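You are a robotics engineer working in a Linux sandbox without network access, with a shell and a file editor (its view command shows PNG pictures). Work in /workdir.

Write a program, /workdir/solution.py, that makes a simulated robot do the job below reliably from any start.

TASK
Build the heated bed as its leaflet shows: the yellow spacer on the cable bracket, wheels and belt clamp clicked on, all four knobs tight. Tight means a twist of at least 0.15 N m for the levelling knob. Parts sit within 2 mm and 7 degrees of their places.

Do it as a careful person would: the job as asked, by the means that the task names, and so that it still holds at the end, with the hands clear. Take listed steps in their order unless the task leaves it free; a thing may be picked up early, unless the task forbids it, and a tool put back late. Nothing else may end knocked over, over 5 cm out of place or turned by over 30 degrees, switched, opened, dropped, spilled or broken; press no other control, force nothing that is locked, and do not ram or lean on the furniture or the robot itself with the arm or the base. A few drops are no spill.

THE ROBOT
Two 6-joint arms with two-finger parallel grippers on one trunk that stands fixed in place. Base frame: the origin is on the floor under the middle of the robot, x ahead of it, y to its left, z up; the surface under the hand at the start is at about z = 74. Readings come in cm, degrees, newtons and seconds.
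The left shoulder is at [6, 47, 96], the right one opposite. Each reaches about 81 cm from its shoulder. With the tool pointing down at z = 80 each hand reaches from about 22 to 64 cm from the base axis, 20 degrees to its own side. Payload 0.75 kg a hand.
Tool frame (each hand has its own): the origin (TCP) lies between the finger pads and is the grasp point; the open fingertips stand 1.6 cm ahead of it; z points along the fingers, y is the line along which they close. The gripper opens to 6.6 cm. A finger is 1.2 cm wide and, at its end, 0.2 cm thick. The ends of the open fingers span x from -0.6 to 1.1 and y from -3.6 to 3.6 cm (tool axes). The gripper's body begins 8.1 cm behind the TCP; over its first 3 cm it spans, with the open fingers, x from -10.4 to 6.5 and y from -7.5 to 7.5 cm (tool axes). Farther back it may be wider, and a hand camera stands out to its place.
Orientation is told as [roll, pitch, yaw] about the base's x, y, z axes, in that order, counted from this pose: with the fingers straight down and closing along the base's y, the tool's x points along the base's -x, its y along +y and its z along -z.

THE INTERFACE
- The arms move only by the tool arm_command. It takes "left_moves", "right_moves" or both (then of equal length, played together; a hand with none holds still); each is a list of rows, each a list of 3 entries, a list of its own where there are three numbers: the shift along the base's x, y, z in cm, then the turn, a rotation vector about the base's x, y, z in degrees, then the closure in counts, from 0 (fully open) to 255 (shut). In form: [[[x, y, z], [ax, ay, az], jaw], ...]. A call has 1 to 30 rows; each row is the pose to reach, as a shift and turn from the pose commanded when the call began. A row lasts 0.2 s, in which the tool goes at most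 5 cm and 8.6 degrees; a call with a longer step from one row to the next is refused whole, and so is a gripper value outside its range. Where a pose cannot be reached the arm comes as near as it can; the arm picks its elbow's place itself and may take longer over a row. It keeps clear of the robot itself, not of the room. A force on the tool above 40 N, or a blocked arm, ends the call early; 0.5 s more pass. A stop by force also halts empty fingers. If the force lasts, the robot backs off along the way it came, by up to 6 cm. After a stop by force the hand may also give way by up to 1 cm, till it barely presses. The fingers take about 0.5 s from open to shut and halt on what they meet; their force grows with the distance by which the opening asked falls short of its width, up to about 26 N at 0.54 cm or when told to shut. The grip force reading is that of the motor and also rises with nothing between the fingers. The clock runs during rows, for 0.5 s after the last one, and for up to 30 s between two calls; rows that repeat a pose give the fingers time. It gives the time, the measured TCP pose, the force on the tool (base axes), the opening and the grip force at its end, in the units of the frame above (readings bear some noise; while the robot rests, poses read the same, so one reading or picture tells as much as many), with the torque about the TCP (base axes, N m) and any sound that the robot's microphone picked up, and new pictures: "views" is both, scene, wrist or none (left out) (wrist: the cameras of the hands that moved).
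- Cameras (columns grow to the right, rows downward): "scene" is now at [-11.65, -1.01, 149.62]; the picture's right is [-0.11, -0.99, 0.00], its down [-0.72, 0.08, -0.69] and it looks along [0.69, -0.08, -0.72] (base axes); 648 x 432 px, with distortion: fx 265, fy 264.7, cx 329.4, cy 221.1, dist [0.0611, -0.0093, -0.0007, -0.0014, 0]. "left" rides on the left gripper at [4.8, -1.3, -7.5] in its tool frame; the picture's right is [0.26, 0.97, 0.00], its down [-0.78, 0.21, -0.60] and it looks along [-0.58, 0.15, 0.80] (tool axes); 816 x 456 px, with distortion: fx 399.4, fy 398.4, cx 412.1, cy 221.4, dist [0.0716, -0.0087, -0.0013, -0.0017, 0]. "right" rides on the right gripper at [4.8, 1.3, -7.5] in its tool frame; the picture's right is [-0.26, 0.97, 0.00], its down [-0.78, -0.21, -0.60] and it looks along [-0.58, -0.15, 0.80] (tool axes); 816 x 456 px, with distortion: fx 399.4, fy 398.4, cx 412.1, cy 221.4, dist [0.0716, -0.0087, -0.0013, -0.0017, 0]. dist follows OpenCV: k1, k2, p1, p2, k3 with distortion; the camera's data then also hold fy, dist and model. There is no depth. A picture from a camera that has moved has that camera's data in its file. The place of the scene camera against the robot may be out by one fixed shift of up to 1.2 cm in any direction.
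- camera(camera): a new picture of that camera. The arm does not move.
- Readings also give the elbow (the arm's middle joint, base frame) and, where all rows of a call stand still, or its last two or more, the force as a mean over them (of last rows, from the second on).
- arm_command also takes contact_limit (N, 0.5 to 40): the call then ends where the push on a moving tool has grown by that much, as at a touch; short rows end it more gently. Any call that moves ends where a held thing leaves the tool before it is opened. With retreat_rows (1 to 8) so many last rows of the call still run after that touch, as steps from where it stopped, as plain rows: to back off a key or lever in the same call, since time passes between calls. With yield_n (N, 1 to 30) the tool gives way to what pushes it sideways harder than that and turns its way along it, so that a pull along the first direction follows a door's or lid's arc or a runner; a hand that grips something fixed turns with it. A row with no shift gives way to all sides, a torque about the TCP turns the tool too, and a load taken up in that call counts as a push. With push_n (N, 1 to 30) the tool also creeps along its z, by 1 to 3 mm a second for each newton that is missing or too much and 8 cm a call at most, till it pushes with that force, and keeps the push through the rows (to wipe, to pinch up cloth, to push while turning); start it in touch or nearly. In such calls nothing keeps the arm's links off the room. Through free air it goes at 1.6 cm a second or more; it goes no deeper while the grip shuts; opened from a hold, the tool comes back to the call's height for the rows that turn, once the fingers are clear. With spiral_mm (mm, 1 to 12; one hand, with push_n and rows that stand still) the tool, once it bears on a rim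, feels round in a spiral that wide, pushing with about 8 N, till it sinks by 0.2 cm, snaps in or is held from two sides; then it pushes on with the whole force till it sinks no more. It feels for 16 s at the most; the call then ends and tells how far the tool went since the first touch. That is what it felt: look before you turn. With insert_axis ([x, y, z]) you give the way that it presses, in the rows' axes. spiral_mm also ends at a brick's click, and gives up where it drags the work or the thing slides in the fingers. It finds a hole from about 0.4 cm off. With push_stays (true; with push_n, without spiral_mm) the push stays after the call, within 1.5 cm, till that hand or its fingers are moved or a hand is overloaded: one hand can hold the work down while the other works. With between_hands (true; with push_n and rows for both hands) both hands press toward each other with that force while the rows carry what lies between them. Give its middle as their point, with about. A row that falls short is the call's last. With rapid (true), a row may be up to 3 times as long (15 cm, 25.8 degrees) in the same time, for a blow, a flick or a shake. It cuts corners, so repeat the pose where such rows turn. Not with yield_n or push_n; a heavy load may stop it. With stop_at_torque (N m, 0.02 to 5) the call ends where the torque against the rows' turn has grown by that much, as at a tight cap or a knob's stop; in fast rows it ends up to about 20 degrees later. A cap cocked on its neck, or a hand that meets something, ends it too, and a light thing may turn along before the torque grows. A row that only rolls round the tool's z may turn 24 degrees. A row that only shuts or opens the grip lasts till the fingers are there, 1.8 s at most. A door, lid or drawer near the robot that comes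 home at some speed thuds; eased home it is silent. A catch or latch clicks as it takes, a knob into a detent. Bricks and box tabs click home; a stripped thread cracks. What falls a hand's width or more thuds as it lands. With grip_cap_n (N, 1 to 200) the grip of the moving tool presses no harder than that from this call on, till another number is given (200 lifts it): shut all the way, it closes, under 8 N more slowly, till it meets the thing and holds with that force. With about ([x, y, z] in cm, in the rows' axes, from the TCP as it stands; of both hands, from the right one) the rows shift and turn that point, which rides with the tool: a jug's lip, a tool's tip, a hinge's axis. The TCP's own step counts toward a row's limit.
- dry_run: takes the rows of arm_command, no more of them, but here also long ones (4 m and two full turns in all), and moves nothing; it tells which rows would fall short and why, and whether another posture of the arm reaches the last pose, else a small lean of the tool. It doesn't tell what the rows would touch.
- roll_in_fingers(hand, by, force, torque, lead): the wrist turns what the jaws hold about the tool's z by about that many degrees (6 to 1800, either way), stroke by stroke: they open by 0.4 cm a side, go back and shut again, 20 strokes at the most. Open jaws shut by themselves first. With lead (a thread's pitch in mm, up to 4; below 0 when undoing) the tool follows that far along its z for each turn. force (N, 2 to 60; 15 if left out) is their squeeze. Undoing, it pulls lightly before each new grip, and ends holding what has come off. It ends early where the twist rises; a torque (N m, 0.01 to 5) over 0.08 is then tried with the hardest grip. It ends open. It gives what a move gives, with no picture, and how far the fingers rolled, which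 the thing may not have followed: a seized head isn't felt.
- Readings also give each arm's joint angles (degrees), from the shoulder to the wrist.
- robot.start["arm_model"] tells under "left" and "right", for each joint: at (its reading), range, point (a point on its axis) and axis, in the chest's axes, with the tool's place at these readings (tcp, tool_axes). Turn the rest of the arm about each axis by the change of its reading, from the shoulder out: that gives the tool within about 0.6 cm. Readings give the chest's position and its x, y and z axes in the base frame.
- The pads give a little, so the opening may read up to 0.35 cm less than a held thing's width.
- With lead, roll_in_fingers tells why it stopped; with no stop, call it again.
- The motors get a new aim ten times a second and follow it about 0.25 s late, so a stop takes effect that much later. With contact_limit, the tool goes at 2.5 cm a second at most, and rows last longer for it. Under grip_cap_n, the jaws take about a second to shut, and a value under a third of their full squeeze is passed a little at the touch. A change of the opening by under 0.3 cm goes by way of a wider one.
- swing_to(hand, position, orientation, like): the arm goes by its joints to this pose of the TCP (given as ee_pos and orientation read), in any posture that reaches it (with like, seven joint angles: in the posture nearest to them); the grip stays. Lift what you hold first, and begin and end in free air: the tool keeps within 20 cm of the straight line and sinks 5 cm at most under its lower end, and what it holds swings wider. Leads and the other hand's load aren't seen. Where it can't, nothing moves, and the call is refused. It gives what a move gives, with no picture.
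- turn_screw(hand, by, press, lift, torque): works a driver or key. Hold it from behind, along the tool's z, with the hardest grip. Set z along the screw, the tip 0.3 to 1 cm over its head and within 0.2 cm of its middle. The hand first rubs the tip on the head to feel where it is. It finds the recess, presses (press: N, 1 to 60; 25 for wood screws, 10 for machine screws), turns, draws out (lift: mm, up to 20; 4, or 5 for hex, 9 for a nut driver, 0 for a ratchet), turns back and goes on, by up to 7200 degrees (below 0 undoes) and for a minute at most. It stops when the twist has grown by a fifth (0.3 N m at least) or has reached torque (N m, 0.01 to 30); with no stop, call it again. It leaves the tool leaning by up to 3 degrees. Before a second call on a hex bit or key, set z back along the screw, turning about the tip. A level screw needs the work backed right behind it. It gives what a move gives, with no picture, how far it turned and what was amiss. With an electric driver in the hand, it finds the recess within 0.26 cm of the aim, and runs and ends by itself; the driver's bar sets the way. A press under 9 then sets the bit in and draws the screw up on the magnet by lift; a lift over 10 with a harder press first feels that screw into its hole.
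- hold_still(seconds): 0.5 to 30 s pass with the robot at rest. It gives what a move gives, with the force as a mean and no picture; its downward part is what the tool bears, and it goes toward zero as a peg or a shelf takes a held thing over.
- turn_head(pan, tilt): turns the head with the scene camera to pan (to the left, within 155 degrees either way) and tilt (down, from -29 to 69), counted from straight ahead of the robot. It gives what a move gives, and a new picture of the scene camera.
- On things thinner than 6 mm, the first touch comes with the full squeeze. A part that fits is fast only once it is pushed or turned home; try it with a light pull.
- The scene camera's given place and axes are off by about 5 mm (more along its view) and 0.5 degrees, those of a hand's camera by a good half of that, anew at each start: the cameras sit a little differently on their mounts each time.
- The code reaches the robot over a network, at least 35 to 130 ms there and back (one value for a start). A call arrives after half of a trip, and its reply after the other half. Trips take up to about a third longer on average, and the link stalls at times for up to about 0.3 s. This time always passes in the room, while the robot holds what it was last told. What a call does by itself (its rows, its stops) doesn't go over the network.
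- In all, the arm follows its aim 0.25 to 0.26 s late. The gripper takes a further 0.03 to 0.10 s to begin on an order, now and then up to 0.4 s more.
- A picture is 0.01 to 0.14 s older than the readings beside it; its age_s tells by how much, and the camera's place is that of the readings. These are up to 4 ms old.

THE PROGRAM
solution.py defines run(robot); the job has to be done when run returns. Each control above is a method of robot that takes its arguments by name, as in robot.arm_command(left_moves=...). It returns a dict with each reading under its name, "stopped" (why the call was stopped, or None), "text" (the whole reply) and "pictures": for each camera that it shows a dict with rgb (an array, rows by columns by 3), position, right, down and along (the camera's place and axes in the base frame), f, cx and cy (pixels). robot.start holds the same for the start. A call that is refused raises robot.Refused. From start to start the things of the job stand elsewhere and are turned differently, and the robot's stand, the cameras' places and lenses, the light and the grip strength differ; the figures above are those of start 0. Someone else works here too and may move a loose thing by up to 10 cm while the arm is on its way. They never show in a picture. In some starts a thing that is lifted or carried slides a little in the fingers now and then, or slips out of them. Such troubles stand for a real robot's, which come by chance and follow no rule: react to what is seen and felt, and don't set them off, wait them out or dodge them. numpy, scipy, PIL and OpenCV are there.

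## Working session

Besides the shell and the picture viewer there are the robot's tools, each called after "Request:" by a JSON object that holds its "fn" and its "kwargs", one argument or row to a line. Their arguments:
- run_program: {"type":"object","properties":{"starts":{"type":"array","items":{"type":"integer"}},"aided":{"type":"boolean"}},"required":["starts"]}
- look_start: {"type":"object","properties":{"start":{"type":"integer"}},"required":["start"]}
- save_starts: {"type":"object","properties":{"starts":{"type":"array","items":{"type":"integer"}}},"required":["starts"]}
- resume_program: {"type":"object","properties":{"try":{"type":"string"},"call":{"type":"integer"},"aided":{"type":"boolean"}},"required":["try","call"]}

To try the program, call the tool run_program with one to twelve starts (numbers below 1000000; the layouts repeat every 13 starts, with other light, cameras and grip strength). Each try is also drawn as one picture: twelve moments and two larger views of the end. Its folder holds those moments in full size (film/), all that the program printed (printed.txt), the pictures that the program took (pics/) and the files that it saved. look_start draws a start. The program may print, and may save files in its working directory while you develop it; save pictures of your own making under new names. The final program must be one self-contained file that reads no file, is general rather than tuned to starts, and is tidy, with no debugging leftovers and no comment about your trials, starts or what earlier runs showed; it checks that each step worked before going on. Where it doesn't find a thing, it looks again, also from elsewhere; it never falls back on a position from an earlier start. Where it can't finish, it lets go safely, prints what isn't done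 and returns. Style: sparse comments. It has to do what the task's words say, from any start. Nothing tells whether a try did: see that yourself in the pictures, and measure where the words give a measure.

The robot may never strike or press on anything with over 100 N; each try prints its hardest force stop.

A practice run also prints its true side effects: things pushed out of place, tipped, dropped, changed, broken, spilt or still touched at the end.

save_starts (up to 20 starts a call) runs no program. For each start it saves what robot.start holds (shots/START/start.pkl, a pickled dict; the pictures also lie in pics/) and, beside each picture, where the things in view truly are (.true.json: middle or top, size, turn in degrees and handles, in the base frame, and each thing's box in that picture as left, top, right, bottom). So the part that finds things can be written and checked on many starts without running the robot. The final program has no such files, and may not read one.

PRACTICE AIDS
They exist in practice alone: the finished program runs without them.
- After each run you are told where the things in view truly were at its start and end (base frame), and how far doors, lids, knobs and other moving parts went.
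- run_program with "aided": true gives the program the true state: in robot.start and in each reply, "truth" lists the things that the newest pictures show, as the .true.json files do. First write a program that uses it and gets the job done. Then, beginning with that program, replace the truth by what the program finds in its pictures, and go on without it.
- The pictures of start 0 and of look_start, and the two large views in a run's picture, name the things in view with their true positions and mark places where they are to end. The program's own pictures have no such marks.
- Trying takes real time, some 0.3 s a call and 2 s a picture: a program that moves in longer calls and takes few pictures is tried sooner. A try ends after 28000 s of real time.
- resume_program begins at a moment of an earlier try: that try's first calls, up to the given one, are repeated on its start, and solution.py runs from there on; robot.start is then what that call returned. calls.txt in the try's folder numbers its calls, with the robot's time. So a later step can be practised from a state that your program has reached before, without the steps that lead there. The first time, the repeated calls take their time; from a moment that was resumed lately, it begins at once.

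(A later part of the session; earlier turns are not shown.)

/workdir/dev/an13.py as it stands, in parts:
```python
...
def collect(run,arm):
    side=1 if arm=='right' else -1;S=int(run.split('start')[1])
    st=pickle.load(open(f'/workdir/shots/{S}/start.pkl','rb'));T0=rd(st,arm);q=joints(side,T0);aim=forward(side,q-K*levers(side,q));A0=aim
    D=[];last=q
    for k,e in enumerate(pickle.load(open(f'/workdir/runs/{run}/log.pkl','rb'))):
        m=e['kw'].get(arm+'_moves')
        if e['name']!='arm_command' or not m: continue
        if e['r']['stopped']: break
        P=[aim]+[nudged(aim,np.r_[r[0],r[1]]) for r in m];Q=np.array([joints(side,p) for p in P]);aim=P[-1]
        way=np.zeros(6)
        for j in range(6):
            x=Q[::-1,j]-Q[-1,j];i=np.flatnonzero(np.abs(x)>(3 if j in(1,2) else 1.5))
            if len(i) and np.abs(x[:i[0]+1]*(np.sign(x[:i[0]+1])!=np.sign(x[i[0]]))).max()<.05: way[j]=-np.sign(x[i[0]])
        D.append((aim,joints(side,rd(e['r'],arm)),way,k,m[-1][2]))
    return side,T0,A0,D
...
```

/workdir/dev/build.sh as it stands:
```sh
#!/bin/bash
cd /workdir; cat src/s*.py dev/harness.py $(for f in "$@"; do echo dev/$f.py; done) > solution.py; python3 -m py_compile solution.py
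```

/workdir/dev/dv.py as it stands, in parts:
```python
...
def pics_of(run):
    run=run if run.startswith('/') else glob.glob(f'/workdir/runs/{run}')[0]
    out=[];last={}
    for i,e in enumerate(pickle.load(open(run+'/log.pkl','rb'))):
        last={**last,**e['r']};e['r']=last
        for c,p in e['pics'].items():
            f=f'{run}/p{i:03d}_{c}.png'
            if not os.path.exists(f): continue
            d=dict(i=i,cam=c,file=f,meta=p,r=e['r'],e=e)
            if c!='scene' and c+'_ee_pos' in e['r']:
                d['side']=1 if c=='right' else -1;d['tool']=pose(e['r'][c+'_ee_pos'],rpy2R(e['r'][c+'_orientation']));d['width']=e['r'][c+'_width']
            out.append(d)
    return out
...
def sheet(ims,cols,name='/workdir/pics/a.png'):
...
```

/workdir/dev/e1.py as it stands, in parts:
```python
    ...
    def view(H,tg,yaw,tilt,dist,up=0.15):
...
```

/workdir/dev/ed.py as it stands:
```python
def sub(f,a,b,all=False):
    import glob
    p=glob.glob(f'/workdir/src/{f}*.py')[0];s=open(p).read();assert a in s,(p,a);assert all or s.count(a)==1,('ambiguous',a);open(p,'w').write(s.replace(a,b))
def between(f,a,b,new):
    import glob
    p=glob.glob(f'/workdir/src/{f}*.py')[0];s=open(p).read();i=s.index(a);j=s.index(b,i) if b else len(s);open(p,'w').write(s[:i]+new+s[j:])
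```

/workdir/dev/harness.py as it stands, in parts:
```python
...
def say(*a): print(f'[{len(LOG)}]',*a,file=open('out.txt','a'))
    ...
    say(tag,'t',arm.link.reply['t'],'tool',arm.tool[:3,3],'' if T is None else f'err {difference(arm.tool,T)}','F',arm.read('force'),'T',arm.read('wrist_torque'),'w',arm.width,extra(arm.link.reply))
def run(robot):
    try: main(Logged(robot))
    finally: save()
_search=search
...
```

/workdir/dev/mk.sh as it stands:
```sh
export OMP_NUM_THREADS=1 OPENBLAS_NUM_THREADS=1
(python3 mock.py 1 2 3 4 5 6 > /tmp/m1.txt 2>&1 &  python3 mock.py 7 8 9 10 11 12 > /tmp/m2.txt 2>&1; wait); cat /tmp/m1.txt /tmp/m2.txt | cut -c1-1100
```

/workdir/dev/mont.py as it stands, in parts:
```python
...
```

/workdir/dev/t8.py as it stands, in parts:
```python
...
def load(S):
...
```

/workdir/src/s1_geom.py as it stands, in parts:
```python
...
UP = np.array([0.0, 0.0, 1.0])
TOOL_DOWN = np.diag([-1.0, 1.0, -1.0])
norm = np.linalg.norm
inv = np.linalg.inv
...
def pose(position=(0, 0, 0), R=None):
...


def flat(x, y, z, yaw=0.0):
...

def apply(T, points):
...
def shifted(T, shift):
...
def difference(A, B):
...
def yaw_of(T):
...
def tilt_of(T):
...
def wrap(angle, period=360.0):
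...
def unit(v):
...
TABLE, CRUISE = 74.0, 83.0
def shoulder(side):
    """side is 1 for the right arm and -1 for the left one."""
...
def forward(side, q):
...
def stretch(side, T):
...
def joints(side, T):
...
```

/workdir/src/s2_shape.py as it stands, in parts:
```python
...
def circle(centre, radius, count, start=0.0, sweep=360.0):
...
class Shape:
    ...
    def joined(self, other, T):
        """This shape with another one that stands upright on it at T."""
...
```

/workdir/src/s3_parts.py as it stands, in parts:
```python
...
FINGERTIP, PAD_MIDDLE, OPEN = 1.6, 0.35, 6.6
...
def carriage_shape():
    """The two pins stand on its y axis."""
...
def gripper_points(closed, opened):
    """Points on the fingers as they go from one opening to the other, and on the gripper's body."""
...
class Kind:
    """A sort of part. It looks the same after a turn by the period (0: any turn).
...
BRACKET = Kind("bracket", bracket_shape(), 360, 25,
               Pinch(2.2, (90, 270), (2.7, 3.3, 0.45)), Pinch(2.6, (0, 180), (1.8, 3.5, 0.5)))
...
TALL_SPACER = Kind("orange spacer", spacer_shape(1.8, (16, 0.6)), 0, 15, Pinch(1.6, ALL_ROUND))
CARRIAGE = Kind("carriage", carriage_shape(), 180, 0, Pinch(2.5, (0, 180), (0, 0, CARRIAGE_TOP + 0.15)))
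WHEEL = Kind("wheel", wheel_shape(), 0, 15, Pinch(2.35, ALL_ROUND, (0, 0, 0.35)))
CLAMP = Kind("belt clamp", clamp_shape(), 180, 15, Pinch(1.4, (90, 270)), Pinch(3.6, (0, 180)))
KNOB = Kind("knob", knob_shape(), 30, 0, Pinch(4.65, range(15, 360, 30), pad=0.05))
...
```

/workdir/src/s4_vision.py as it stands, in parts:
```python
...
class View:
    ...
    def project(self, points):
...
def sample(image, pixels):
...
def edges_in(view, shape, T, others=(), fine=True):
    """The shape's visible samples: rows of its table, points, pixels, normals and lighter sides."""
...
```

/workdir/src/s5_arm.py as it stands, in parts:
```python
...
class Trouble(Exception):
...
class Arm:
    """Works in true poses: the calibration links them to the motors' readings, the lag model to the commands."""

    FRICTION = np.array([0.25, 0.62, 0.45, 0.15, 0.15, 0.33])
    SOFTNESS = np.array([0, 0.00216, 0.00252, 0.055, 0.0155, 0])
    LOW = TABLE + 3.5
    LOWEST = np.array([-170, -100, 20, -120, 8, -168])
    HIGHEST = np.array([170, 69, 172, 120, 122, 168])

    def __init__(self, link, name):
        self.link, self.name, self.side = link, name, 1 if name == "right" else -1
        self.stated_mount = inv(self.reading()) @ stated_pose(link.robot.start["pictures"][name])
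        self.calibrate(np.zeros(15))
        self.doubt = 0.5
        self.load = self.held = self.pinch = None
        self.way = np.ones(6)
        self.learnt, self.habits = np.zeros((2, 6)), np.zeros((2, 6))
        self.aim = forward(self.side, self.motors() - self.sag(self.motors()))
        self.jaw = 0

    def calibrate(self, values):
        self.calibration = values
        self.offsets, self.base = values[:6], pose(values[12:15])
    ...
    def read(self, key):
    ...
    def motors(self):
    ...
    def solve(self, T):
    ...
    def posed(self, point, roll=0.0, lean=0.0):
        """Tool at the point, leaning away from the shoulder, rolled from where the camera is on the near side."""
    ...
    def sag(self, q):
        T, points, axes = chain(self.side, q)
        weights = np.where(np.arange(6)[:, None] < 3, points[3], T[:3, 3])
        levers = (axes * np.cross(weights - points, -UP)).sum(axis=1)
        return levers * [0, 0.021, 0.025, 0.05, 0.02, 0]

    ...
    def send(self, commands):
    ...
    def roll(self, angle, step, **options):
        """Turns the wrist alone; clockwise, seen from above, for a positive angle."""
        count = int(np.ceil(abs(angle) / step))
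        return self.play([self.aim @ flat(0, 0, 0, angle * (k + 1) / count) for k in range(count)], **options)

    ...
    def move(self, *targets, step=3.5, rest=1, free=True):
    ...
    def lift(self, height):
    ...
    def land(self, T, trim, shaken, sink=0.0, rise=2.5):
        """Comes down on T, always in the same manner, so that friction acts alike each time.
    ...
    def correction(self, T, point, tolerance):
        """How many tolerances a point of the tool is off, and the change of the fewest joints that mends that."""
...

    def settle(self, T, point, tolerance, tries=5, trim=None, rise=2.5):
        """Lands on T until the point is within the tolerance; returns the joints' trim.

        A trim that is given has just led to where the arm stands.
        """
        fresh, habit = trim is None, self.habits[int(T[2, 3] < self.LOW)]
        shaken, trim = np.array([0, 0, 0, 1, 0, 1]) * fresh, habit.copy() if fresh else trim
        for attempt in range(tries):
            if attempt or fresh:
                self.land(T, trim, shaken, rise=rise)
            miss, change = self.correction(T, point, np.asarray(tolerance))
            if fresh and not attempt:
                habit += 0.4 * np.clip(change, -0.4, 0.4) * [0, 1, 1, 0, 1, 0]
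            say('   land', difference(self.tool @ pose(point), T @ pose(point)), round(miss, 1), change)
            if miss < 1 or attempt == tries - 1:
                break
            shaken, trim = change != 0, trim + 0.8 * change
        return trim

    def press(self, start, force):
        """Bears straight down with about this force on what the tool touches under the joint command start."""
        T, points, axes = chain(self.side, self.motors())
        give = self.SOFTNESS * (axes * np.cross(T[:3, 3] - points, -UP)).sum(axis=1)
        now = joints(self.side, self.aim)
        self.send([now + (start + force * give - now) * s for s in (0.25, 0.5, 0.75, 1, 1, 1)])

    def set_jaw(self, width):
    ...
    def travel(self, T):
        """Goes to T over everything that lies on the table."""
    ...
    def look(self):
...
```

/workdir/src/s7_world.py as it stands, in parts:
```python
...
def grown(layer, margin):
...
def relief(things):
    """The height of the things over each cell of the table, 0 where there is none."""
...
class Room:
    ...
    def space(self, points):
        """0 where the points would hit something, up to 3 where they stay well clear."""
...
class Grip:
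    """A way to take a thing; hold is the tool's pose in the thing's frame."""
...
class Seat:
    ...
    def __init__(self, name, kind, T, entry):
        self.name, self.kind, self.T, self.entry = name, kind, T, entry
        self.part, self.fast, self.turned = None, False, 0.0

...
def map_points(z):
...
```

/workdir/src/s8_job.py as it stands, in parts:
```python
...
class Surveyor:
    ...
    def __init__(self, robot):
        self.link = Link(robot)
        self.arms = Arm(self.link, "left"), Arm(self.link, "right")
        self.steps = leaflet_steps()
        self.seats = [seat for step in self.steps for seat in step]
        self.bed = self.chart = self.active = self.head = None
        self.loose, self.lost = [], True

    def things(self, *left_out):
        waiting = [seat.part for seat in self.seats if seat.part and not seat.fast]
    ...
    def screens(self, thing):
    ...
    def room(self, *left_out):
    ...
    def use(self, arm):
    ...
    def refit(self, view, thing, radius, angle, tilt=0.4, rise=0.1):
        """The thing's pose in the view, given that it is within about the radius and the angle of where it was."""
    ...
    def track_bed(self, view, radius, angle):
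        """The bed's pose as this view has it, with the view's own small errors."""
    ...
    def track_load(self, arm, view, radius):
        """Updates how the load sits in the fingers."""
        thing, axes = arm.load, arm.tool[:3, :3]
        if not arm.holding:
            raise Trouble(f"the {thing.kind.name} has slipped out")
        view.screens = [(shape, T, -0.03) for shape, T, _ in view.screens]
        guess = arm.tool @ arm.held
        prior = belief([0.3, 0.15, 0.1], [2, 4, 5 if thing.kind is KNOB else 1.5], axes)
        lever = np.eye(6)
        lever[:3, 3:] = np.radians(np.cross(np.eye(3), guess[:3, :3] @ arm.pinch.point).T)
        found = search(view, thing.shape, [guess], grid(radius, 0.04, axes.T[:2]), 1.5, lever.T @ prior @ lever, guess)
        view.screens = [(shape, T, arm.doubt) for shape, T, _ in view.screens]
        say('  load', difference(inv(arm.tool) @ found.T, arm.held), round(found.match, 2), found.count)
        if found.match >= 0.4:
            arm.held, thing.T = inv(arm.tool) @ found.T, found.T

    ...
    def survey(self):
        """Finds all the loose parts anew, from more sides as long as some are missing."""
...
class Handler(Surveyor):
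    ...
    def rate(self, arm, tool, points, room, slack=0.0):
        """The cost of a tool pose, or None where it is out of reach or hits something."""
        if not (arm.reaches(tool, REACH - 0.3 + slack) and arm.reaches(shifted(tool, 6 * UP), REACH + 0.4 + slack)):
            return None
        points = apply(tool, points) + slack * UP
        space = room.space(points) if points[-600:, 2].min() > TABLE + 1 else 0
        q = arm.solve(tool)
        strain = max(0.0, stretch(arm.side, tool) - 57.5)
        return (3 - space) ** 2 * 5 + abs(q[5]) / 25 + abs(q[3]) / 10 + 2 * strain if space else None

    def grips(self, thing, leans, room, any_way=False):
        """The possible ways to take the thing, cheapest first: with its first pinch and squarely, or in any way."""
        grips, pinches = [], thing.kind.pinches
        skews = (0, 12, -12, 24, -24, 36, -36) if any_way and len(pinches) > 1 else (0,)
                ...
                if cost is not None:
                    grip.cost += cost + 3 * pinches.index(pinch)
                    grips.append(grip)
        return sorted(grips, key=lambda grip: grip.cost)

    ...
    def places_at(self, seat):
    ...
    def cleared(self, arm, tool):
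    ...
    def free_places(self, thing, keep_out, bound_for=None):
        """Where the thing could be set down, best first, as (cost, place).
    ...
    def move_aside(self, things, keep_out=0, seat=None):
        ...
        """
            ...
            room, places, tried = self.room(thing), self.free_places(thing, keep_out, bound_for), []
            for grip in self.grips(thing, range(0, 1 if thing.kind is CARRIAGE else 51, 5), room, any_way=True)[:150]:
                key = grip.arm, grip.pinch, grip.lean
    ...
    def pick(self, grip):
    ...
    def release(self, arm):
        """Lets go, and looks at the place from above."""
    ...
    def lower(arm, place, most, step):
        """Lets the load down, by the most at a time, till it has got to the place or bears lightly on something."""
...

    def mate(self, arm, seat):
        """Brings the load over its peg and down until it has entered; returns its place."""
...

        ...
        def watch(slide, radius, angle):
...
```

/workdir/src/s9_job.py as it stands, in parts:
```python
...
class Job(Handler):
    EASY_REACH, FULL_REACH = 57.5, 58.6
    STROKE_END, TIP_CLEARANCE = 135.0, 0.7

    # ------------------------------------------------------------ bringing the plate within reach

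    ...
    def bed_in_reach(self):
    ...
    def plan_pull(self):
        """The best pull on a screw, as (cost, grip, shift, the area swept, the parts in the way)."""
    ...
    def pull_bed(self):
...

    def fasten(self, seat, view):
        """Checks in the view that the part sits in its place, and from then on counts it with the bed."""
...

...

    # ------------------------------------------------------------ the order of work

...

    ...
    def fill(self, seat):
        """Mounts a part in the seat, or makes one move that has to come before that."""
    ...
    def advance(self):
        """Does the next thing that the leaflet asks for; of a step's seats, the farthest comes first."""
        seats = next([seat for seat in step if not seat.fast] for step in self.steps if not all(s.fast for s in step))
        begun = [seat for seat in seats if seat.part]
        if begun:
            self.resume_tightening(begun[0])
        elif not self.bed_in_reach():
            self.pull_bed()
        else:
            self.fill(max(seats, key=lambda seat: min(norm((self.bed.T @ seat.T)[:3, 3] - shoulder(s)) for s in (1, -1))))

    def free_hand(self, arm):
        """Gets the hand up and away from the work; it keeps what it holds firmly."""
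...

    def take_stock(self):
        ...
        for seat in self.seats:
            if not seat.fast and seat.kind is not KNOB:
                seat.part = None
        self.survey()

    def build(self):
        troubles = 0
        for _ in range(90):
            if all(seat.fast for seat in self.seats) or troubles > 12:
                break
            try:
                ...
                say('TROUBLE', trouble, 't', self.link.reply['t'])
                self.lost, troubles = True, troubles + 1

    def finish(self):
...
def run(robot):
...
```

```bash
cd /workdir/dev && ls ../runs/024_start7 | head -8; ls ../runs/024_start7 | tail -4; cat dv.py | head -30 | cut -c1-200; cat > replay.py <<'E'
"Replays a logged try offline up to call n; returns the Job."
from dv import *
class Stop(BaseException): pass
class Fake:
    class Refused(Exception): pass
    def __init__(s,run,n):
        s.dir=f'/workdir/runs/{run}';s.L=pickle.load(open(s.dir+'/log.pkl','rb'));s.k=0;s.n=n
        S=int(run.split('start')[1]);f=s.dir+'/start.pkl';s.start=pickle.load(open(f if os.path.exists(f) else f'/workdir/shots/{S}/start.pkl','rb'))
    def __getattr__(s,name):
        def f(**kw):
            if s.k>=s.n: raise Stop
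            e=s.L[s.k];assert e['name']==name,(s.k,e['name'],name);s.k+=1
            return {**e['r'],'pictures':{c:{**p,'rgb':cv2.imread(f'{s.dir}/p{s.k-1:03d}_{c}.png')[:,:,::-1]} for c,p in e['pics'].items()}}
        return f
def replay(run,n,cls=None):
    job=(cls or Job)(Fake(run,n))
    try: job.build()
    except Stop: pass
    return job
def chart_image(job):
    c=job.chart;im=(sample(c.view.rgb,c.view.project(map_points(74.)))[...,::-1]*255).astype(np.uint8).copy()
    im[c.bare>0]=im[c.bare>0]*.6+np.array([0,100,0]);m=c.low>c.bare;im[m]=im[m]*.6+np.array([0,100,100]);m=c.heights>0;im[m]=im[m]*.6+np.array([0,0,100])
    h=relief(job.things());im[h>0]=np.clip((h[h>0]-73.5)*55,0,255)[:,None]*[1,.6,.3]
    return im[::-1,::-1].copy()[30:370,30:590].copy()
E
cat > t12.py <<'E'
from replay import *
job=replay('024_start7',76)
t=[t for t in job.loose if t.kind is CARRIAGE][0];print(t.T.round(2),tilt_of(t.T))
cost,grip,shift,swept,in_way=job.plan_pull()
G=job.grips(t,[0],job.room(t),True);print(len(G),len(job.free_places(t,grown(swept,3.0))),len(job.free_places(t,swept)))
for f in (0,180):
    g=Grip(job.arms[0],t,CARRIAGE.pinches[0],f,0,0);print(stretch(-1,g.tool),job.arms[0].solve(g.tool).round(),job.room(t).space(apply(g.tool,gripper_points(2.5,4.3))))
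sheet([chart_image(job)],1)
E
time python3 t12.py | tail -12
```

```text
calls.txt
film
film.png
log.pkl
out.txt
p002_scene.png
p004_left.png
p006_left.png
p477_right.png
pics
printed.txt
solution.py
"dev helpers: loads src/*.py into this namespace"
import glob,pickle,json,sys,os,time
for _f in sorted(glob.glob('/workdir/src/s*.py')): exec(compile(open(_f).read(),_f,'exec'))
from mont import mont
def say(*a): pass
np.set_printoptions(suppress=True,precision=3,linewidth=180)
def rpy2R(a): return Rotation.from_euler('xyz',a,degrees=True).as_matrix()@TOOL_DOWN
def pics_of(run):
    run=run if run.startswith('/') else glob.glob(f'/workdir/runs/{run}')[0]
    out=[];last={}
    for i,e in enumerate(pickle.load(open(run+'/log.pkl','rb'))):
        last={**last,**e['r']};e['r']=last
        for c,p in e['pics'].items():
            f=f'{run}/p{i:03d}_{c}.png'
            if not os.path.exists(f): continue
            d=dict(i=i,cam=c,file=f,meta=p,r=e['r'],e=e)
            if c!='scene' and c+'_ee_pos' in e['r']:
                d['side']=1 if c=='right' else -1;d['tool']=pose(e['r'][c+'_ee_pos'],rpy2R(e['r'][c+'_orientation']));d['width']=e['r'][c+'_width']
            out.append(d)
    return out
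def picture(d): return dict(d['meta'],rgb=cv2.imread(d['file'])[:,:,::-1].copy())
def truth(start):
    seen={}
    for c in ['scene','left','right']:
        for t in json.load(open(f'/workdir/shots/{start}/pics/000_{c}.true.json'))['things']: seen[(t['name'],tuple(t['centre']))]=t
    return list(seen.values())
def draw(view,items,zoom=1,crop=None,gamma=0.7,flip=True,others=(),label=''):
    im=(255*view.rgb[:,:,::-1]**gamma).astype(np.uint8)
    E=[edges_in(view,s,T,others) for s,T in items]
    x0=y0=0
Trouble: the carriage is in the plate's way
[[ 0.9  -0.44  0.06 55.41]
 [ 0.44  0.89 -0.14 19.44]
 [ 0.01  0.16  0.99 75.6 ]
 [ 0.    0.    0.    1.  ]] 8.930720822486206
0 65 431
59.57371972784083 [ 33.  68.  31. -10.  90.  60.] 3
59.19502202689774 [  33.   66.   35.  -10.   88. -120.] 3
wrote /workdir/pics/a.png (340, 560, 3)
real	0m32.765s
user	0m32.747s
sys	0m0.381s
```

```bash
cd /workdir && grep -v "land\|calib \|lowered\|turned" runs/024_start12/out.txt | cut -c1-130 | grep -B7 -A8 "bracket is not" ; grep -h "load\|track" runs/024_start{1,12}/out.txt | awk '{print $(NF-1)}' | sort -n | head -5 | tr '\n' ' '; grep -h lowered runs/024_start0/out.txt | cut -c1-120 | head -40; grep -h pressed runs/024_start0/out.txt
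```

```text
[375]   bed [-0.01  0.01 -0.01  0.01  0.02  0.05] 0.67 855
[378]   load [ 0.01 -0.   -0.01  0.02  0.1  -0.06] 0.88 92
[384]   track bracket [-0.   -0.02  0.02  0.4   0.2  -0.05] 0.9 94
[388]  carriage? [40.2 30.  74.5] [(0.8, 419), (0.18, 427)]
[406] SURVEY car[39.4 29.4] bra[55.7 28.7] yel[ 66.3 -27.9] ora[ 58.2 -27.8] ora[ 37.3 -28.1] ora[ 30.2 -28.7] whe[ 66.  -19.1] wh
[406] MOUNT the bracket left lean 10 [55.65 28.65 74.7 ] 15 t 860.4
[408]   track bracket [  1.27   0.23   0.     0.42   0.44 -13.71] 0.05 102
[408] TROUBLE the bracket is not where it was seen t 866.4
[414]   bed [ 0.01  0.02 -0.01 -0.04  0.   -0.01] 0.79 813
[416]  carriage? [40.2 30.  74.5] [(0.81, 426), (0.19, 423)]
[434] SURVEY car[39.4 29.4] bra[57.2 37.4] yel[ 66.4 -27.9] ora[ 58.1 -27.8] ora[ 37.3 -28. ] ora[ 30.2 -28.7] whe[64.3 16.3] whe[
[434] MOUNT the bracket left lean 15 [57.22 37.42 74.7 ] 19 t 918.4
[436]   track bracket [ 0.02 -0.03  0.01  0.39  0.41  0.04] 0.9 78
[439]   gripped 2.07 tips [0.17 0.   0.03]
[442]   load [ 0.01 -0.04 -0.01 -0.2   0.21 -0.06] 0.87 90
[442]   bed [0. 0. 0. 0. 0. 0.] 0.0 0
0.05 0.7 0.76 0.78 0.78 [81]   lowered [ 0.24 -0.01  0.02  0.14 -0.44  0.07] [-7.6  2.1  5.8]
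[122]   lowered [ 0.02  0.    0.74 -0.21  0.1   0.52] [ 2.4 -1.3  2.7]
[123]   lowered [ 0.12 -0.03  0.3  -0.5  -0.12  0.52] [1.  0.2 9.2]
[124]   lowered [ 0.16 -0.05  0.28 -0.49 -0.22  0.52] [-4.9  3.6 16.4]
[143]   lowered [ 0.   -0.01  0.81 -0.5  -0.84  0.  ] [1.9 0.1 2.2]
[144]   lowered [-0.02  0.02 -0.02 -0.44 -0.77 -0.03] [-2.1 -2.   7.6]
[167]   lowered [-0.03  0.03  0.4   0.62  0.38 -0.59] [ 0.4 -1.2  2.7]
[168]   lowered [-0.02 -0.   -0.    0.54  0.32 -0.6 ] [-2.3  2.2  8.8]
[187]   lowered [ 0.01 -0.02  0.72 -0.45 -0.69  0.52] [0.7 0.8 2.4]
[188]   lowered [ 0.04  0.01 -0.03 -0.38 -0.75  0.48] [-1.4 -1.9  8.3]
[207]   lowered [ 0.08 -0.05  0.7   0.02 -0.24  0.1 ] [ 0.5 -1.2  3.2]
[208]   lowered [ 0.1  -0.06  0.06 -0.06 -0.3   0.09] [-2.8  2.5 11.6]
[233]   lowered [-0.01  0.03 -0.   -0.68  0.01  0.21] [0.  0.4 6.2]
[252]   lowered [ 0.05  0.03 -0.01  0.12  0.02 -0.19] [-2.9 -3.8  6.8]
[273]   lowered [-0.01  0.    0.09 -0.44 -0.69  0.49] [-1.4 -1.4  9.8]
[291]   lowered [ 0.02  0.03  0.01  0.91  0.37 -0.74] [-0.5 -2.7  5.3]
[343]   lowered [ 0.01  0.03  0.13 -0.37 -0.24 -0.02] [-0.4  0.2  5.6]
[344]   lowered [-0.01  0.04  0.02 -0.28 -0.29 -0.03] [ 1.4  4.2 11.8]
[367]   lowered [-0.    0.02 -0.06  0.64  0.03 -0.22] [-1.6 -4.2  5.6]
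```

```bash
cd /workdir/dev && python3 - <<'E'
from ed import *
# arm
sub('s5','''        self.aim = forward(self.side, self.motors() - self.sag(self.motors()))
        self.jaw = 0
''','''        self.aim = forward(self.side, self.motors() - self.sag(self.motors()))
        if norm(difference(self.aim, pose(R=TOOL_DOWN))[3:]) < 1.0:
            self.aim[:3, :3] = TOOL_DOWN
        self.jaw = 0
''')
sub('s5','FRICTION = np.array([0.25, 0.62, 0.45, 0.15, 0.15, 0.33])','FRICTION = np.array([0.22, 0.78, 0.5, 0.1, 0.12, 0.25])')
sub('s5','levers * [0, 0.021, 0.025, 0.05, 0.02, 0]','levers * [0, 0.026, 0.025, 0.035, 0.016, 0]')
between('s5','    def settle(','    def press(','''    def settle(self, T, point, tolerance, tries=5, trim=None, landed=False):
        """Lands on T until the point is within the tolerance; returns the joints' trim, to be given next time."""
        fresh, habit = trim is None, self.habits[int(T[2, 3] < self.LOW)]
        shaken, trim = np.array([0, 0, 0, 1, 0, 1]) * (not landed), habit.copy() if fresh else trim
        for attempt in range(tries):
            if attempt or not landed:
                self.land(T, trim, shaken)
            miss, change = self.correction(T, point, np.asarray(tolerance))
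            if fresh and not attempt:
                habit += 0.4 * np.clip(change, -0.4, 0.4) * [0, 1, 1, 0, 1, 0]
            say('   land', difference(self.tool @ pose(point), T @ pose(point)), round(miss, 1), change)
            if miss < 1 or attempt == tries - 1:
                break
            shaken, trim = change != 0, trim + (0.8 if attempt < 2 else 0.5) * change
        return trim

    def steady(self):
        """After a landing, raises the command to where friction holds nothing, so that the tool won't creep."""
        self.send([joints(self.side, self.aim) - self.FRICTION * [0, 1, 1, 0, 0, 0]])

''')
# parts
sub('s3','CARRIAGE = Kind("carriage", carriage_shape(), 180, 0,','CARRIAGE = Kind("carriage", carriage_shape(), 180, 10,')
# handler
sub('s8','''        strain = max(0.0, stretch(arm.side, tool) - 57.5)
        return (3 - space) ** 2 * 5 + abs(q[5]) / 25 + abs(q[3]) / 10 + 2 * strain if space else None
''','''        strain = np.interp(stretch(arm.side, tool), (57, 58.2, 60), (0, 3, 30))
        return (3 - space) ** 2 * 5 + abs(q[5]) / 25 + abs(q[3]) / 10 + strain if space else None
''')
sub('s8','''                    grip.cost += cost + 3 * pinches.index(pinch)
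''','''                    grip.cost += cost + 3 * pinches.index(pinch) + self.setbacks * self.chance.uniform(0, 10)
''')
sub('s8','''        self.loose, self.lost = [], True
''','''        self.loose, self.lost = [], True
        self.setbacks, self.chance = 0, np.random.default_rng(0)
''')
sub('s8','range(0, 1 if thing.kind is CARRIAGE else 51, 5)','range(0, 26 if thing.kind is CARRIAGE else 51, 5)')
between('s8','    def mate(',None,'''    def watch(self, arm, slide, radius, angle):
        """Looks at the load and the bed. Returns the bed's pose, and whether the hand could stay where it was."""
        view = arm.look()
        self.track_load(arm, view, slide)
        seen = len(edges_in(view, self.bed.shape, self.bed.T, self.screens(self.bed))[0]) >= 50
        if not seen:
            here = arm.tool
            arm.travel(shifted(here, 9.0 * unit(here[:3, 0] * [1, 1, 0]) + max(0.0, CRUISE - here[2, 3]) * UP))
            view = arm.look()
        return self.track_bed(view, radius, angle), seen

    def mate(self, arm, seat):
        """Brings the load over its peg and down until it has entered; returns its place."""
        thing, kind = arm.load, seat.kind
        ends = self.ends(arm, arm.pinch, inv(arm.held), self.places_at(seat), self.room(thing), 0.5)
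        place = next((place for _, place in ends if self.cleared(arm, place @ inv(arm.held))), None)
        if place is None:
            raise Trouble(f"{seat.name} cannot be reached with this grip")
        home = inv(self.bed.T) @ place

        def tool_at(bed, height):
            return shifted(bed @ home, height * UP) @ inv(arm.held)

        arm.travel(tool_at(self.bed.T, seat.entry + 3.5))
        bed, stayed = self.watch(arm, 0.5, 0.8, 3)
        tolerance = [0.07, 0.07, 0.2, 2.5, 2.5, {CARRIAGE: 0.3, BRACKET: 1.0, CLAMP: 1.5}.get(kind, 6.0)]
        trim = aimed = None
        for attempt, offset in enumerate([(0, 0)] * 4 + [*circle((0, 0), 0.12, 5), *circle((0, 0), 0.22, 7)]):
            hover = shifted(tool_at(bed, seat.entry + 0.45), (*offset, 0))
            if not stayed:
                arm.move(shifted(hover, 3.0 * UP))
            landed = stayed and attempt > 0
            trim = trim + arm.solve(aimed) - arm.solve(hover) if landed else trim
            trim, aimed = arm.settle(hover, arm.held[:3, 3], tolerance, trim=trim, landed=landed), hover
            if attempt or not stayed:
                arm.land(hover, trim, 0, sink=1.05, rise=2.45)
                off = difference(arm.tool @ arm.held, bed @ home)
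                say('  peck', attempt, off, arm.read('force'), 'IN' if off[2] < seat.entry - 0.3 else 'BLOCKED')
                if off[2] < seat.entry - 0.3:
                    return bed @ home
                arm.land(hover, trim, 0)
            bed, stayed = self.watch(arm, 0.15, *((0.4, 1.5) if attempt or not stayed else (0.15, 0.5)))
        raise Trouble(f"{seat.name} would not go on")
''')
# job
sub('s9','''    EASY_REACH, FULL_REACH = 57.5, 58.6
    STROKE_END, TIP_CLEARANCE = 135.0, 0.7
''','''    EASY_REACH, FULL_REACH = 57.2, 58.4
    STROKE_END, TIP_CLEARANCE = 150.0, 0.75
''')
between('s9','    def fasten(','    # ------------------------------------------------------------ the order','''    def inspect(self, seat, view):
        """How high the seat's part stands over its place in the view; it has to be on its peg."""
        thing = seat.part
        yaw = yaw_of(inv(self.bed.T) @ thing.T)
        if seat.kind.period > 30:
            yaw -= wrap(yaw, seat.kind.period)
        bed = self.track_bed(view, 0.8, 5)
        place = bed @ seat.T @ flat(0, 0, 0, yaw)
        thing.T = shifted(place, max(0.0, 0.45 - seat.turned / 5000) * (seat.kind is KNOB) * UP)
        found = self.refit(view, thing, 0.3, 15 if seat.kind is KNOB else 3, 1, 0.3)
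        off = difference(found.T, place)
        say(' SEAT', seat.name, off, round(found.match, 2), found.count, 't', self.link.reply['t'])
        if found.match < 0.4 or norm(off[:2]) > 0.25 or abs(off[5]) > 5 + 20 * (seat.kind is KNOB) or off[2] > 0.75:
            seat.part = None
            raise Trouble(f"{seat.name} does not sit in its place")
        thing.T = self.bed.T @ seat.T @ flat(0, 0, max(off[2], 0), yaw + off[5])
        return off[2]

    def fasten(self, seat):
        """From now on the seat's part counts with the bed."""
        yaw = yaw_of(inv(self.bed.T) @ seat.part.T)
        if seat.kind in (CARRIAGE, CLAMP):
            yaw -= wrap(yaw, 180)
        self.bed.shape = self.bed.shape.joined(seat.kind.shape, seat.T @ flat(0, 0, 0, yaw))
        seat.fast, self.setbacks = True, 0

    def click(self, arm, seat, place, snaps):
        """Presses the load until it snaps home."""
        self.lower(arm, place, 2.0, 0.4)
        touch = joints(arm.side, arm.aim)
        for force in (5, 10, 15):
            if self.link.snaps == snaps:
                arm.press(touch, force)
                say('  pressed', force, difference(arm.tool @ arm.held, place), self.link.snaps - snaps)
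        if self.link.snaps == snaps:
            raise Trouble(f"{seat.name} would not click")
        arm.send([touch])

    def hand_over(self, arm, seat):
        self.loose.remove(arm.load)
        seat.part, seat.turned = arm.load, 0.0
        seat.part.T = arm.tool @ arm.held

    def mount(self, grip, seat):
        arm = grip.arm
        say('MOUNT', seat.name, arm.name, 'lean', grip.lean, grip.thing.middle, round(grip.cost), 't', self.link.reply['t'])
        self.pick(grip)
        snaps = self.link.snaps
        if seat.kind in (WHEEL, CLAMP):
            try:
                self.click(arm, seat, self.mate(arm, seat), snaps)
            finally:
                if self.link.snaps > snaps:
                    self.hand_over(arm, seat)
                    self.fasten(seat)
            self.track_bed(self.release(arm), 0.8, 5)
        elif seat.kind is KNOB:
            self.mate(arm, seat)
            self.hand_over(arm, seat)
            arm.load = None
            self.stroke(arm, seat, [0.12], 90)
            arm.grip(OPEN)
            arm.steady()
            self.tighten(arm, seat)
        else:
            self.lower(arm, self.mate(arm, seat), 2.0, 0.4)
            self.hand_over(arm, seat)
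            if self.inspect(seat, self.release(arm)) > 0.45:
                seat.part = None
                raise Trouble(f"{seat.name} has not gone all the way down")
            self.fasten(seat)

    # ------------------------------------------------------------ tightening

    def stroke(self, arm, seat, idle, angle):
        """Turns the knob by the angle, or till it is tight, which it tells.

        idle collects the twist that the wrist reads while the knob runs free.
        """
        def twist():
            return abs(arm.read("wrist_torque")[2]) - np.median(idle)

        end = min(self.STROKE_END, arm.side * arm.motors()[5] + angle)
        while (left := end - arm.side * arm.motors()[5]) > 5:
            step, most = (20, 300) if seat.turned < 1350 else (10, 100) if seat.turned < 1800 else (3, 36)
            before = arm.motors()[5]
            stopped = arm.roll(min(left, most), step, stop_at_torque=0.09)
            seat.turned += arm.side * (arm.motors()[5] - before)
            say('  turned', round(seat.turned), stopped, 'Tz', arm.read('wrist_torque')[2], 'tips', apply(arm.tool, (0, 0, FINGERTIP)) - (self.bed.T @ seat.T)[:3, 3], arm.width)
            if not stopped and twist() < 0.11:
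                idle.append(abs(arm.read("wrist_torque")[2]))
                continue
            twists = []
            while len(twists) < 8 and min(twists[-2:], default=0) < 0.22 or len(twists) == 1:
                arm.roll(1.5, 1.5)
                twists.append(twist())
            say('   twist', np.array(twists), 'idle', round(np.median(idle), 2))
            if np.mean(twists[-2:]) > 0.16:
                arm.roll(-2, 2)
                return True
        return False

    def tighten(self, arm, seat):
        """Screws down the knob that is on its screw, with open fingers over it or around it."""
        idle, trim, tips = [0.12], None, np.array([0, 0, FINGERTIP])
        for _ in range(16):
            arm.roll(-self.STROKE_END - arm.side * arm.motors()[5], 23)
            self.inspect(seat, arm.look())
            q = arm.solve(arm.posed((self.bed.T @ seat.T)[:3, 3] + (self.TIP_CLEARANCE + FINGERTIP) * UP))
            q[5] = -self.STROKE_END * arm.side
            T = arm.tool_at(q)
            if arm.correction(T, tips, np.array([0.25, 0.25, 0.3, 2.5, 2.5, 10]))[0] > 1:
                trim = arm.settle(T, tips, [0.17, 0.17, 0.22, 2, 2, 10], trim=trim)
                arm.steady()
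            arm.grip(0)
            if abs(arm.width + 0.12 - KNOB.pinches[0].width) > 0.45:
                raise Trouble(f"the fingers missed {seat.name}")
            tight = self.stroke(arm, seat, idle, 360)
            arm.grip(OPEN)
            if tight:
                arm.lift(3.0)
                if self.inspect(seat, arm.look()) < 0.28:
                    return self.fasten(seat)
        seat.part = None
        raise Trouble(f"{seat.name} does not take to its thread")

    def resume_tightening(self, seat):
        point = (self.bed.T @ seat.T)[:3, 3]
        arm = min(self.arms, key=lambda arm: norm(point - shoulder(arm.side)))
        self.use(arm)
        arm.set_jaw(OPEN)
        arm.travel(arm.posed(point + 6.0 * UP))
        self.tighten(arm, seat)

''')
between('s9','        seats = next([seat for seat in step if not','    def free_hand','''        seats = next([seat for seat in step if not seat.fast] for step in self.steps if not all(s.fast for s in step))
        begun = [seat for seat in seats if seat.part]
        if not self.bed_in_reach():
            self.pull_bed()
        elif begun:
            self.resume_tightening(begun[0])
        else:
            self.fill(max(seats, key=lambda seat: min(norm((self.bed.T @ seat.T)[:3, 3] - shoulder(s)) for s in (1, -1))))

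''')
sub('s9','''        if not arm.holding:
            arm.load = None
            arm.grip(min''','''        if not (arm.holding and arm.load in self.loose):
            arm.load = None
            arm.grip(min''')
sub('s9','''                self.lost, troubles = True, troubles + 1
''','''                self.lost, self.setbacks = True, self.setbacks + 1
''')
sub('s9','''        troubles = 0
        for _ in range(90):
            if all(seat.fast for seat in self.seats) or troubles > 12:
''','''        for _ in range(90):
            if all(seat.fast for seat in self.seats) or self.setbacks > 5:
''')
sub('s9','''            if not seat.fast and seat.kind is not KNOB:
                seat.part = None
''','''            if not seat.fast and seat.kind is not KNOB:
                seat.part = None
            elif not seat.fast and seat.part:
                seat.part.T = self.bed.T @ seat.T
''')
E
grep -n "def release" -A10 ../src/s8_job.py; grep -n "rise" ../src/s5_arm.py
```

```text
373:    def release(self, arm):
374-        """Lets go, and looks at the place from above."""
375-        kind, tool = arm.load.kind, arm.tool
376-        arm.load.T, arm.load = tool @ arm.held, None
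377-        arm.grip(min(OPEN, arm.width + 1.1))
378-        arm.lift(kind.height + 0.6)
379-        arm.set_jaw(OPEN)
380-        arm.move(self.backed_off(tool, 4.5))
381-        return arm.look()
382-
383-    def put(self, arm, place, skew=0):
179:    def land(self, T, trim, shaken, sink=0.0, rise=2.5):
190:        heights = [*np.arange(rise, 0.2 - sink, -0.5), -sink]
```

```bash
cd /workdir/dev && python3 - <<'E'
from ed import *
between('s9','    def stroke(','    def resume_tightening','''    def stroke(self, arm, seat, angle):
        """Turns the knob by the angle, or till it is tight, which it tells."""
        def twist():
            return abs(arm.read("wrist_torque")[2]) - np.median(seat.idle_twists)

        end = min(self.STROKE_END, arm.side * arm.motors()[5] + angle)
        while (left := end - arm.side * arm.motors()[5]) > 5:
            step, most = (20, 300) if seat.turned < 1350 else (10, 100) if seat.turned < 1800 else (3, 36)
            before = arm.motors()[5]
            stopped = arm.roll(min(left, most), step, stop_at_torque=0.09)
            seat.turned += arm.side * (arm.motors()[5] - before)
            say('  turned', round(seat.turned), stopped, 'Tz', arm.read('wrist_torque')[2], 'tips', apply(arm.tool, (0, 0, FINGERTIP)) - (self.bed.T @ seat.T)[:3, 3], arm.width)
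            if not stopped and (seat.turned < 1200 or twist() < 0.11):
                seat.idle_twists.append(abs(arm.read("wrist_torque")[2]))
                continue
            twists = [0.0]
            while len(twists) < 9 and min(twists[-2:]) < 0.22:
                arm.roll(1.5, 1.5)
                twists.append(twist())
            say('   twist', np.array(twists), 'idle', round(np.median(seat.idle_twists), 2))
            if np.mean(twists[-2:]) > 0.16:
                arm.roll(-2, 2)
                return True
        return False

    def tighten(self, arm, seat):
        """Screws down the knob that is on its screw, with open fingers over it or around it."""
        trim, tips, stalls = None, np.array([0, 0, FINGERTIP]), 0
        for _ in range(14):
            arm.roll(-self.STROKE_END - arm.side * arm.motors()[5], 23)
            self.inspect(seat, arm.look())
            q = arm.solve(arm.posed((self.bed.T @ seat.T)[:3, 3] + (self.TIP_CLEARANCE + FINGERTIP) * UP))
            q[5] = -self.STROKE_END * arm.side
            T = arm.tool_at(q)
            if arm.correction(T, tips, np.array([0.25, 0.25, 0.3, 2.5, 2.5, 10]))[0] > 1:
                trim = arm.settle(T, tips, [0.17, 0.17, 0.22, 2, 2, 10], trim=trim)
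                arm.steady()
            arm.grip(0)
            if abs(arm.width + 0.12 - KNOB.pinches[0].width) > 0.45:
                raise Trouble(f"the fingers missed {seat.name}")
            tight = self.stroke(arm, seat, 360)
            arm.grip(OPEN)
            if tight:
                arm.lift(3.0)
                stalls += 1
                if self.inspect(seat, arm.look()) < (0.28 if stalls < 3 else 0.36):
                    return self.fasten(seat)
        raise Trouble(f"{seat.name} does not take to its thread")

''')
sub('s9','self.stroke(arm, seat, [0.12], 90)','self.stroke(arm, seat, 90)')
sub('s7','self.part, self.fast, self.turned = None, False, 0.0','self.part, self.fast = None, False\n        self.turned, self.idle_twists = 0.0, [0.12]')
sub('s9','''        if not self.bed_in_reach():
            self.pull_bed()
        elif begun:
            self.resume_tightening(begun[0])
''','''        if begun:
            self.resume_tightening(begun[0])
        elif not self.bed_in_reach():
            self.pull_bed()
''')
sub('s9','''        self.survey()

    def build''','''        self.survey()
        for seat, thing in itertools.product(self.steps[-1], self.loose.copy()):
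            if thing.kind is KNOB and not seat.part and norm((thing.T - self.bed.T @ seat.T)[:3, 3]) < 0.8:
                self.loose.remove(thing)
                seat.part = thing

    def build''')
sub('s9','self.setbacks > 5','self.setbacks > 7')
sub('s5','count = int(np.ceil(abs(angle) / step))','count = max(1, int(np.ceil(abs(angle) / step)))')
sub('s9','''        for _ in range(90):
''','''        for _ in range(120):
''')
s=open('harness.py').read()
s=s.replace("def run(robot):\n","def run(robot):\n    pickle.dump(robot.start,open('start.pkl','wb'))\n")
open('harness.py','w').write(s)
E
bash mk.sh | cut -c1-700; ./build.sh w
```

```text
1 15s aside brac l15/0/1 [59. 19.]->[53.7 24.8 74. ] | br:l20c32 | aside yell r20/0/0 [ 63. -17.]->[40.6  6.4 74.3] | ye:l5c10 | or:r0c5 | or:r10c17 | or:r-15c43 | ca:l5c12 | wh:l5c11 | wh:r0c7 | wh:r0c8 | wh:r15c20 | be:r0c11 | aside knob r0/0/0 [ 26. -29.]->[30.4 -0.8 74.3] | kn:l0c8 | kn:r0c0 | aside knob r0/0/0 [ 34. -34.]->[30.4 -0.8 74.3] | kn:l0c2 | kn:r0c1
2 18s pull r0 [-4. -3.] -> 38.4,0.1,-0 | br:l25c43 | aside yell r0/0/0 [ 36. -26.]->[31.  -0.8 74.3] | ye:l0c8 | or:r0c6 | or:r10c19 | or:r15c40 | ca:l0c4 | wh:r15c20 | wh:r0c5 | wh:r0c5 | aside whee r25/0/0 [ 60. -10.]->[ 55.6 -25.4  74. ] | wh:r5c11 | aside belt l30/0/1 [60.  4.]->[47.2 16.6 74. ] | be:l0c11 | aside knob r0/0/0 [ 41. -17.]->[29.2  1.  74.3] | kn:l0c4 | kn:r0c1 | kn:r0c1 | aside knob r35/0/0 [ 71. -23.]->[29.2  1.  74.3] | kn:l0c2
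3 19s pull r0 [-7.  -4.5] -> 39.3,-0.1,-6 | aside carr l0/0/0 [41. 34.]->[41.2 31.  75.8] | br:l-10c24 | or:r0c7 | aside yell r0/0/0 [ 56. -35.]->[32.8  0.4 74.3] | ye:l0c6 | or:r10c16 | aside oran l50/0/0 [62.  1.]->[ 37.6 -15.8  74. ] | or:r0c5 | ca:l0c5 | wh:r0c8 | wh:r15c22 | wh:r15c26 | aside whee r25/0/0 [ 67. -21.]->[ 56.8 -30.2  74. ] | wh:r0c5 | be:r0c12 | kn:r0c1 | aside knob r0/0/0 [ 36. -26.]->[29.8 -0.8 74.3] | kn:l0c2 | aside knob r0/0/0 [ 49. -17.]->[29.8 -0.8 74.3] | kn:l0c3 | kn:r0c1
4 17s pull r0 [-3.5 -1.5] -> 37.0,3.0,-4 | aside carr l0/0/0 [52. 30.]->[41.2 29.8 75.8] | br:l0c6 | or:r0c7 | aside yell r10/0/0 [ 59. -19.]->[37.   2.8 74.3] | ye:l0c5 | or:r5c12 | aside oran r35/0/0 [57. -0.]->[41.2  8.2 74.3] | or:l0c5 | ca:l0c2 | wh:r5c11 | wh:r0c5 | wh:r15c29 | wh:r5c14 | be:r5c17 | kn:r0c1 | aside knob r0/0/0 [ 42. -22.]->[27.4  2.2 74.3] | kn:l0c2 | kn:r0c1 | aside knob r20/0/0 [ 60. -13.]->[27.4  3.4 74.3] | kn:l0c2
5 23s pull r0 [-1. -1.] -> 37.4,-0.3,-1 | aside brac l5/0/0 [62. 22.]->[37.9 -6.2 74.3] | br:r0c6 | ye:r-15c47 | aside oran r0/0/0 [ 34. -17.]->[31.  -0.8 74.3] | or:l0c5 | or:r5c10 | aside oran r25/0/0 [ 62. -11.]->[ 56.8 -30.2  74. ] | or:r0c5 | ca:l0c4 | wh:r0c5 | wh:r10c18 | wh:r0c7 | aside whee l35/0/0 [62.  6.]->[ 34.  -15.8  74. ] | wh:r0c6 | be:r0c9 | kn:r0c1 | aside knob r0/0/0 [ 30. -33.]->[28.6 -2.  74.3] | kn:l0c2 | kn:r0c4 | aside knob r25/0/0 [57. -5.]->[ 46.  -18.2  74. ] | kn:r0c1
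6 16s aside whee r0/0/0 [27. -6.]->[ 46.  -20.6  74. ] | aside knob l0/0/0 [27.  6.]->[49.6 38.2 74. ] | pull r10 [-6.  1.] -> 39.5,3.3,-9 | br:l10c17 | or:r0c7 | aside yell r0/0/0 [ 40. -29.]->[32.8  0.4 74.3] | ye:l0c6 | or:r0c5 | aside oran r0/0/0 [ 33. -28.]->[32.8  0.4 74.3] | or:l0c5 | ca:l0c5 | wh:r5c13 | wh:r-15c46 | wh:r0c6 | wh:r15c20 | aside belt l25/-12/0 [62. 16.]->[50.8 20.2 74. ] | be:l0c7 | kn:r0c1 | kn:l0c1 | kn:r0c1 | aside knob r25/0/0 [ 61. -10.]->[30.4  5.8 74.3] | kn:l0c2
7 20s aside carr l0/0/0 [55. 19.]->[53.2 21.4 75.8] | pull l0 [-7.5  6.5] -> 36.7,-2.3,1 | aside brac l35/0/1 [62.  7.]->[35.9 16.8 74. ] | br:l10c21 | aside yell r15/0/0 [ 63. -21.]->[37.   2.8 74.3] | ye:l0c5 | or:r0c5 | or:r10c17 | aside oran r35/0/0 [60. -4.]->[ 52.  -19.4  74. ] | or:r0c5 | ca:l5c7 | wh:r5c12 | wh:r0c5 | wh:r5c13 | aside whee r30/0/0 [ 66. -14.]->[ 52.  -20.6  74. ] | wh:r0c5 | be:r0c9 | aside knob r0/0/0 [ 28. -25.]->[27.4 -2.6 74.3] | kn:l0c2 | kn:r0c0 | kn:r0c2 | kn:r0c1
8 33s pull r10 [-5.5  1.5] -> 39.7,3.5,-7 | aside brac l10/0/1 [64. 31.]->[56.1 30.8 74. ] | br:l10c19 | or:r0c10 | aside yell r0/0/0 [ 37. -33.]->[32.2  0.4 74.3] | ye:l0c5 | or:r0c5 | aside oran r0/0/0 [ 51. -30.]->[32.8  0.4 74.3] | or:l0c6 | ca:l0c4 | wh:r10c15 | aside whee r0/0/0 [ 51. -16.]->[31.   4.  74.3] | wh:l0c7 | aside whee r25/0/0 [59. -8.]->[ 50.8 -18.2  74. ] | wh:r0c5 | aside whee l40/0/0 [64.  5.]->[56.8 29.8 74. ] | wh:l0c5 | aside belt r10/0/1 [ 64. -28.]->[31.   5.2 74.3] | be:l0c18 | kn:r0c3 | aside knob r0/0/0 [ 28. -11.]->[30.4  4.6 74.3] | kn:l0c2 | kn:r0c1 | aside knob r0/0/0 [ 43. -26.]->[30.4  4.6 74.3] | kn:l0c2
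9 17s pull l0 [-1.5  2.5] -> 37.3,-1.7,-2 | aside brac l10/0/1 [58. 15.]->[55.5 22.3 74. ] | br:l15c25 | aside yell r0/0/0 [ 22. -38.]->[31.  -0.8 74.3] | ye:l0c6 | or:r0c6 | or:r5c11 | or:r10c16 | ca:l0c7 | wh:r10c15 | wh:r0c5 | wh:r15c21 | aside whee r25/0/0 [56. -3.]->[ 55.6 -25.4  74. ] | wh:r0c5 | be:r0c8 | aside knob r0/0/0 [ 23. -15.]->[28.  -2.  74.3] | kn:l0c2 | kn:r0c0 | kn:r0c12 | kn:r0c1
10 24s pull l0 [-3.5  2. ] -> 37.4,-1.7,3 | aside brac l40/24/0 [62.  4.]->[42.7 -5.5 74.3] | br:r0c4 | aside oran r0/0/0 [ 30. -24.]->[31.  -0.8 74.3] | or:l0c6 | or:r0c6 | aside oran r25/0/0 [ 62. -12.]->[41.2  6.4 74.3] | or:l0c5 | ye:r5c11 | ca:l0c7 | wh:r10c16 | wh:r0c5 | wh:r0c5 | wh:r0c5 | aside belt r25/0/0 [ 70. -36.]->[ 58.  -32.6  74. ] | be:r0c7 | aside knob r0/0/0 [ 45. -27.]->[28.  -1.4 74.3] | kn:l0c2 | kn:r0c0 | kn:r0c12 | aside knob r15/0/0 [ 64. -21.]->[ 56.8 -29.   74. ] | kn:r0c1
11 18s aside oran r0/0/0 [27. -5.]->[ 34.  -21.8  74. ] | pull l0 [-4.5  4. ] -> 39.6,0.1,1 | aside brac l5/0/0 [58. 17.]->[30.7 26.2 74. ] | br:l-10c20 | or:r0c7 | aside yell r0/0/0 [ 60. -34.]->[35.2  1.6 74.3] | ye:l0c6 | or:r0c5 | aside oran r30/0/0 [60. -6.]->[43.   8.2 74.3] | or:l0c5 | ca:l0c5 | wh:r5c10 | wh:r15c23 | wh:r0c5 | wh:r15c25 | be:r10c22 | kn:r0c1 | aside knob r0/0/0 [ 25. -13.]->[30.4 -0.2 74.3] | kn:l0c2 | kn:r0c1 | aside knob r0/0/0 [ 31. -27.]->[30.4 -0.2 74.3] | kn:l0c2
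12 26s aside knob r0/0/0 [27.  1.]->[ 32.8 -18.2  74. ] | pull r10 [-6.  1.] -> 39.5,3.3,-9 | aside brac l45/24/0 [64.  5.]->[53.2 28.3 74. ] | br:l10c19 | or:r0c7 | aside yell r15/0/0 [ 66. -29.]->[37.   2.8 74.3] | ye:l0c6 | or:r0c5 | aside oran r0/0/0 [ 30. -29.]->[32.8  0.4 74.3] | or:l0c5 | ca:l0c5 | wh:r5c13 | aside whee l25/0/0 [64. 16.]->[56.8 28.6 74. ] | wh:l0c5 | aside whee r25/0/0 [ 66. -20.]->[ 53.2 -21.8  74. ] | wh:r0c5 | aside whee r25/0/0 [ 63. -12.]->[ 53.2 -20.6  74. ] | wh:r15c20 | be:r-15c34 | kn:r0c1 | aside knob r0/0/0 [ 33. -18.]->[30.4  4.  74.3] | kn:l0c2 | kn:r0c1 | aside knob r0/0/0 [ 43. -33.]->[30.4  4.6 74.3] | kn:l0c2
```

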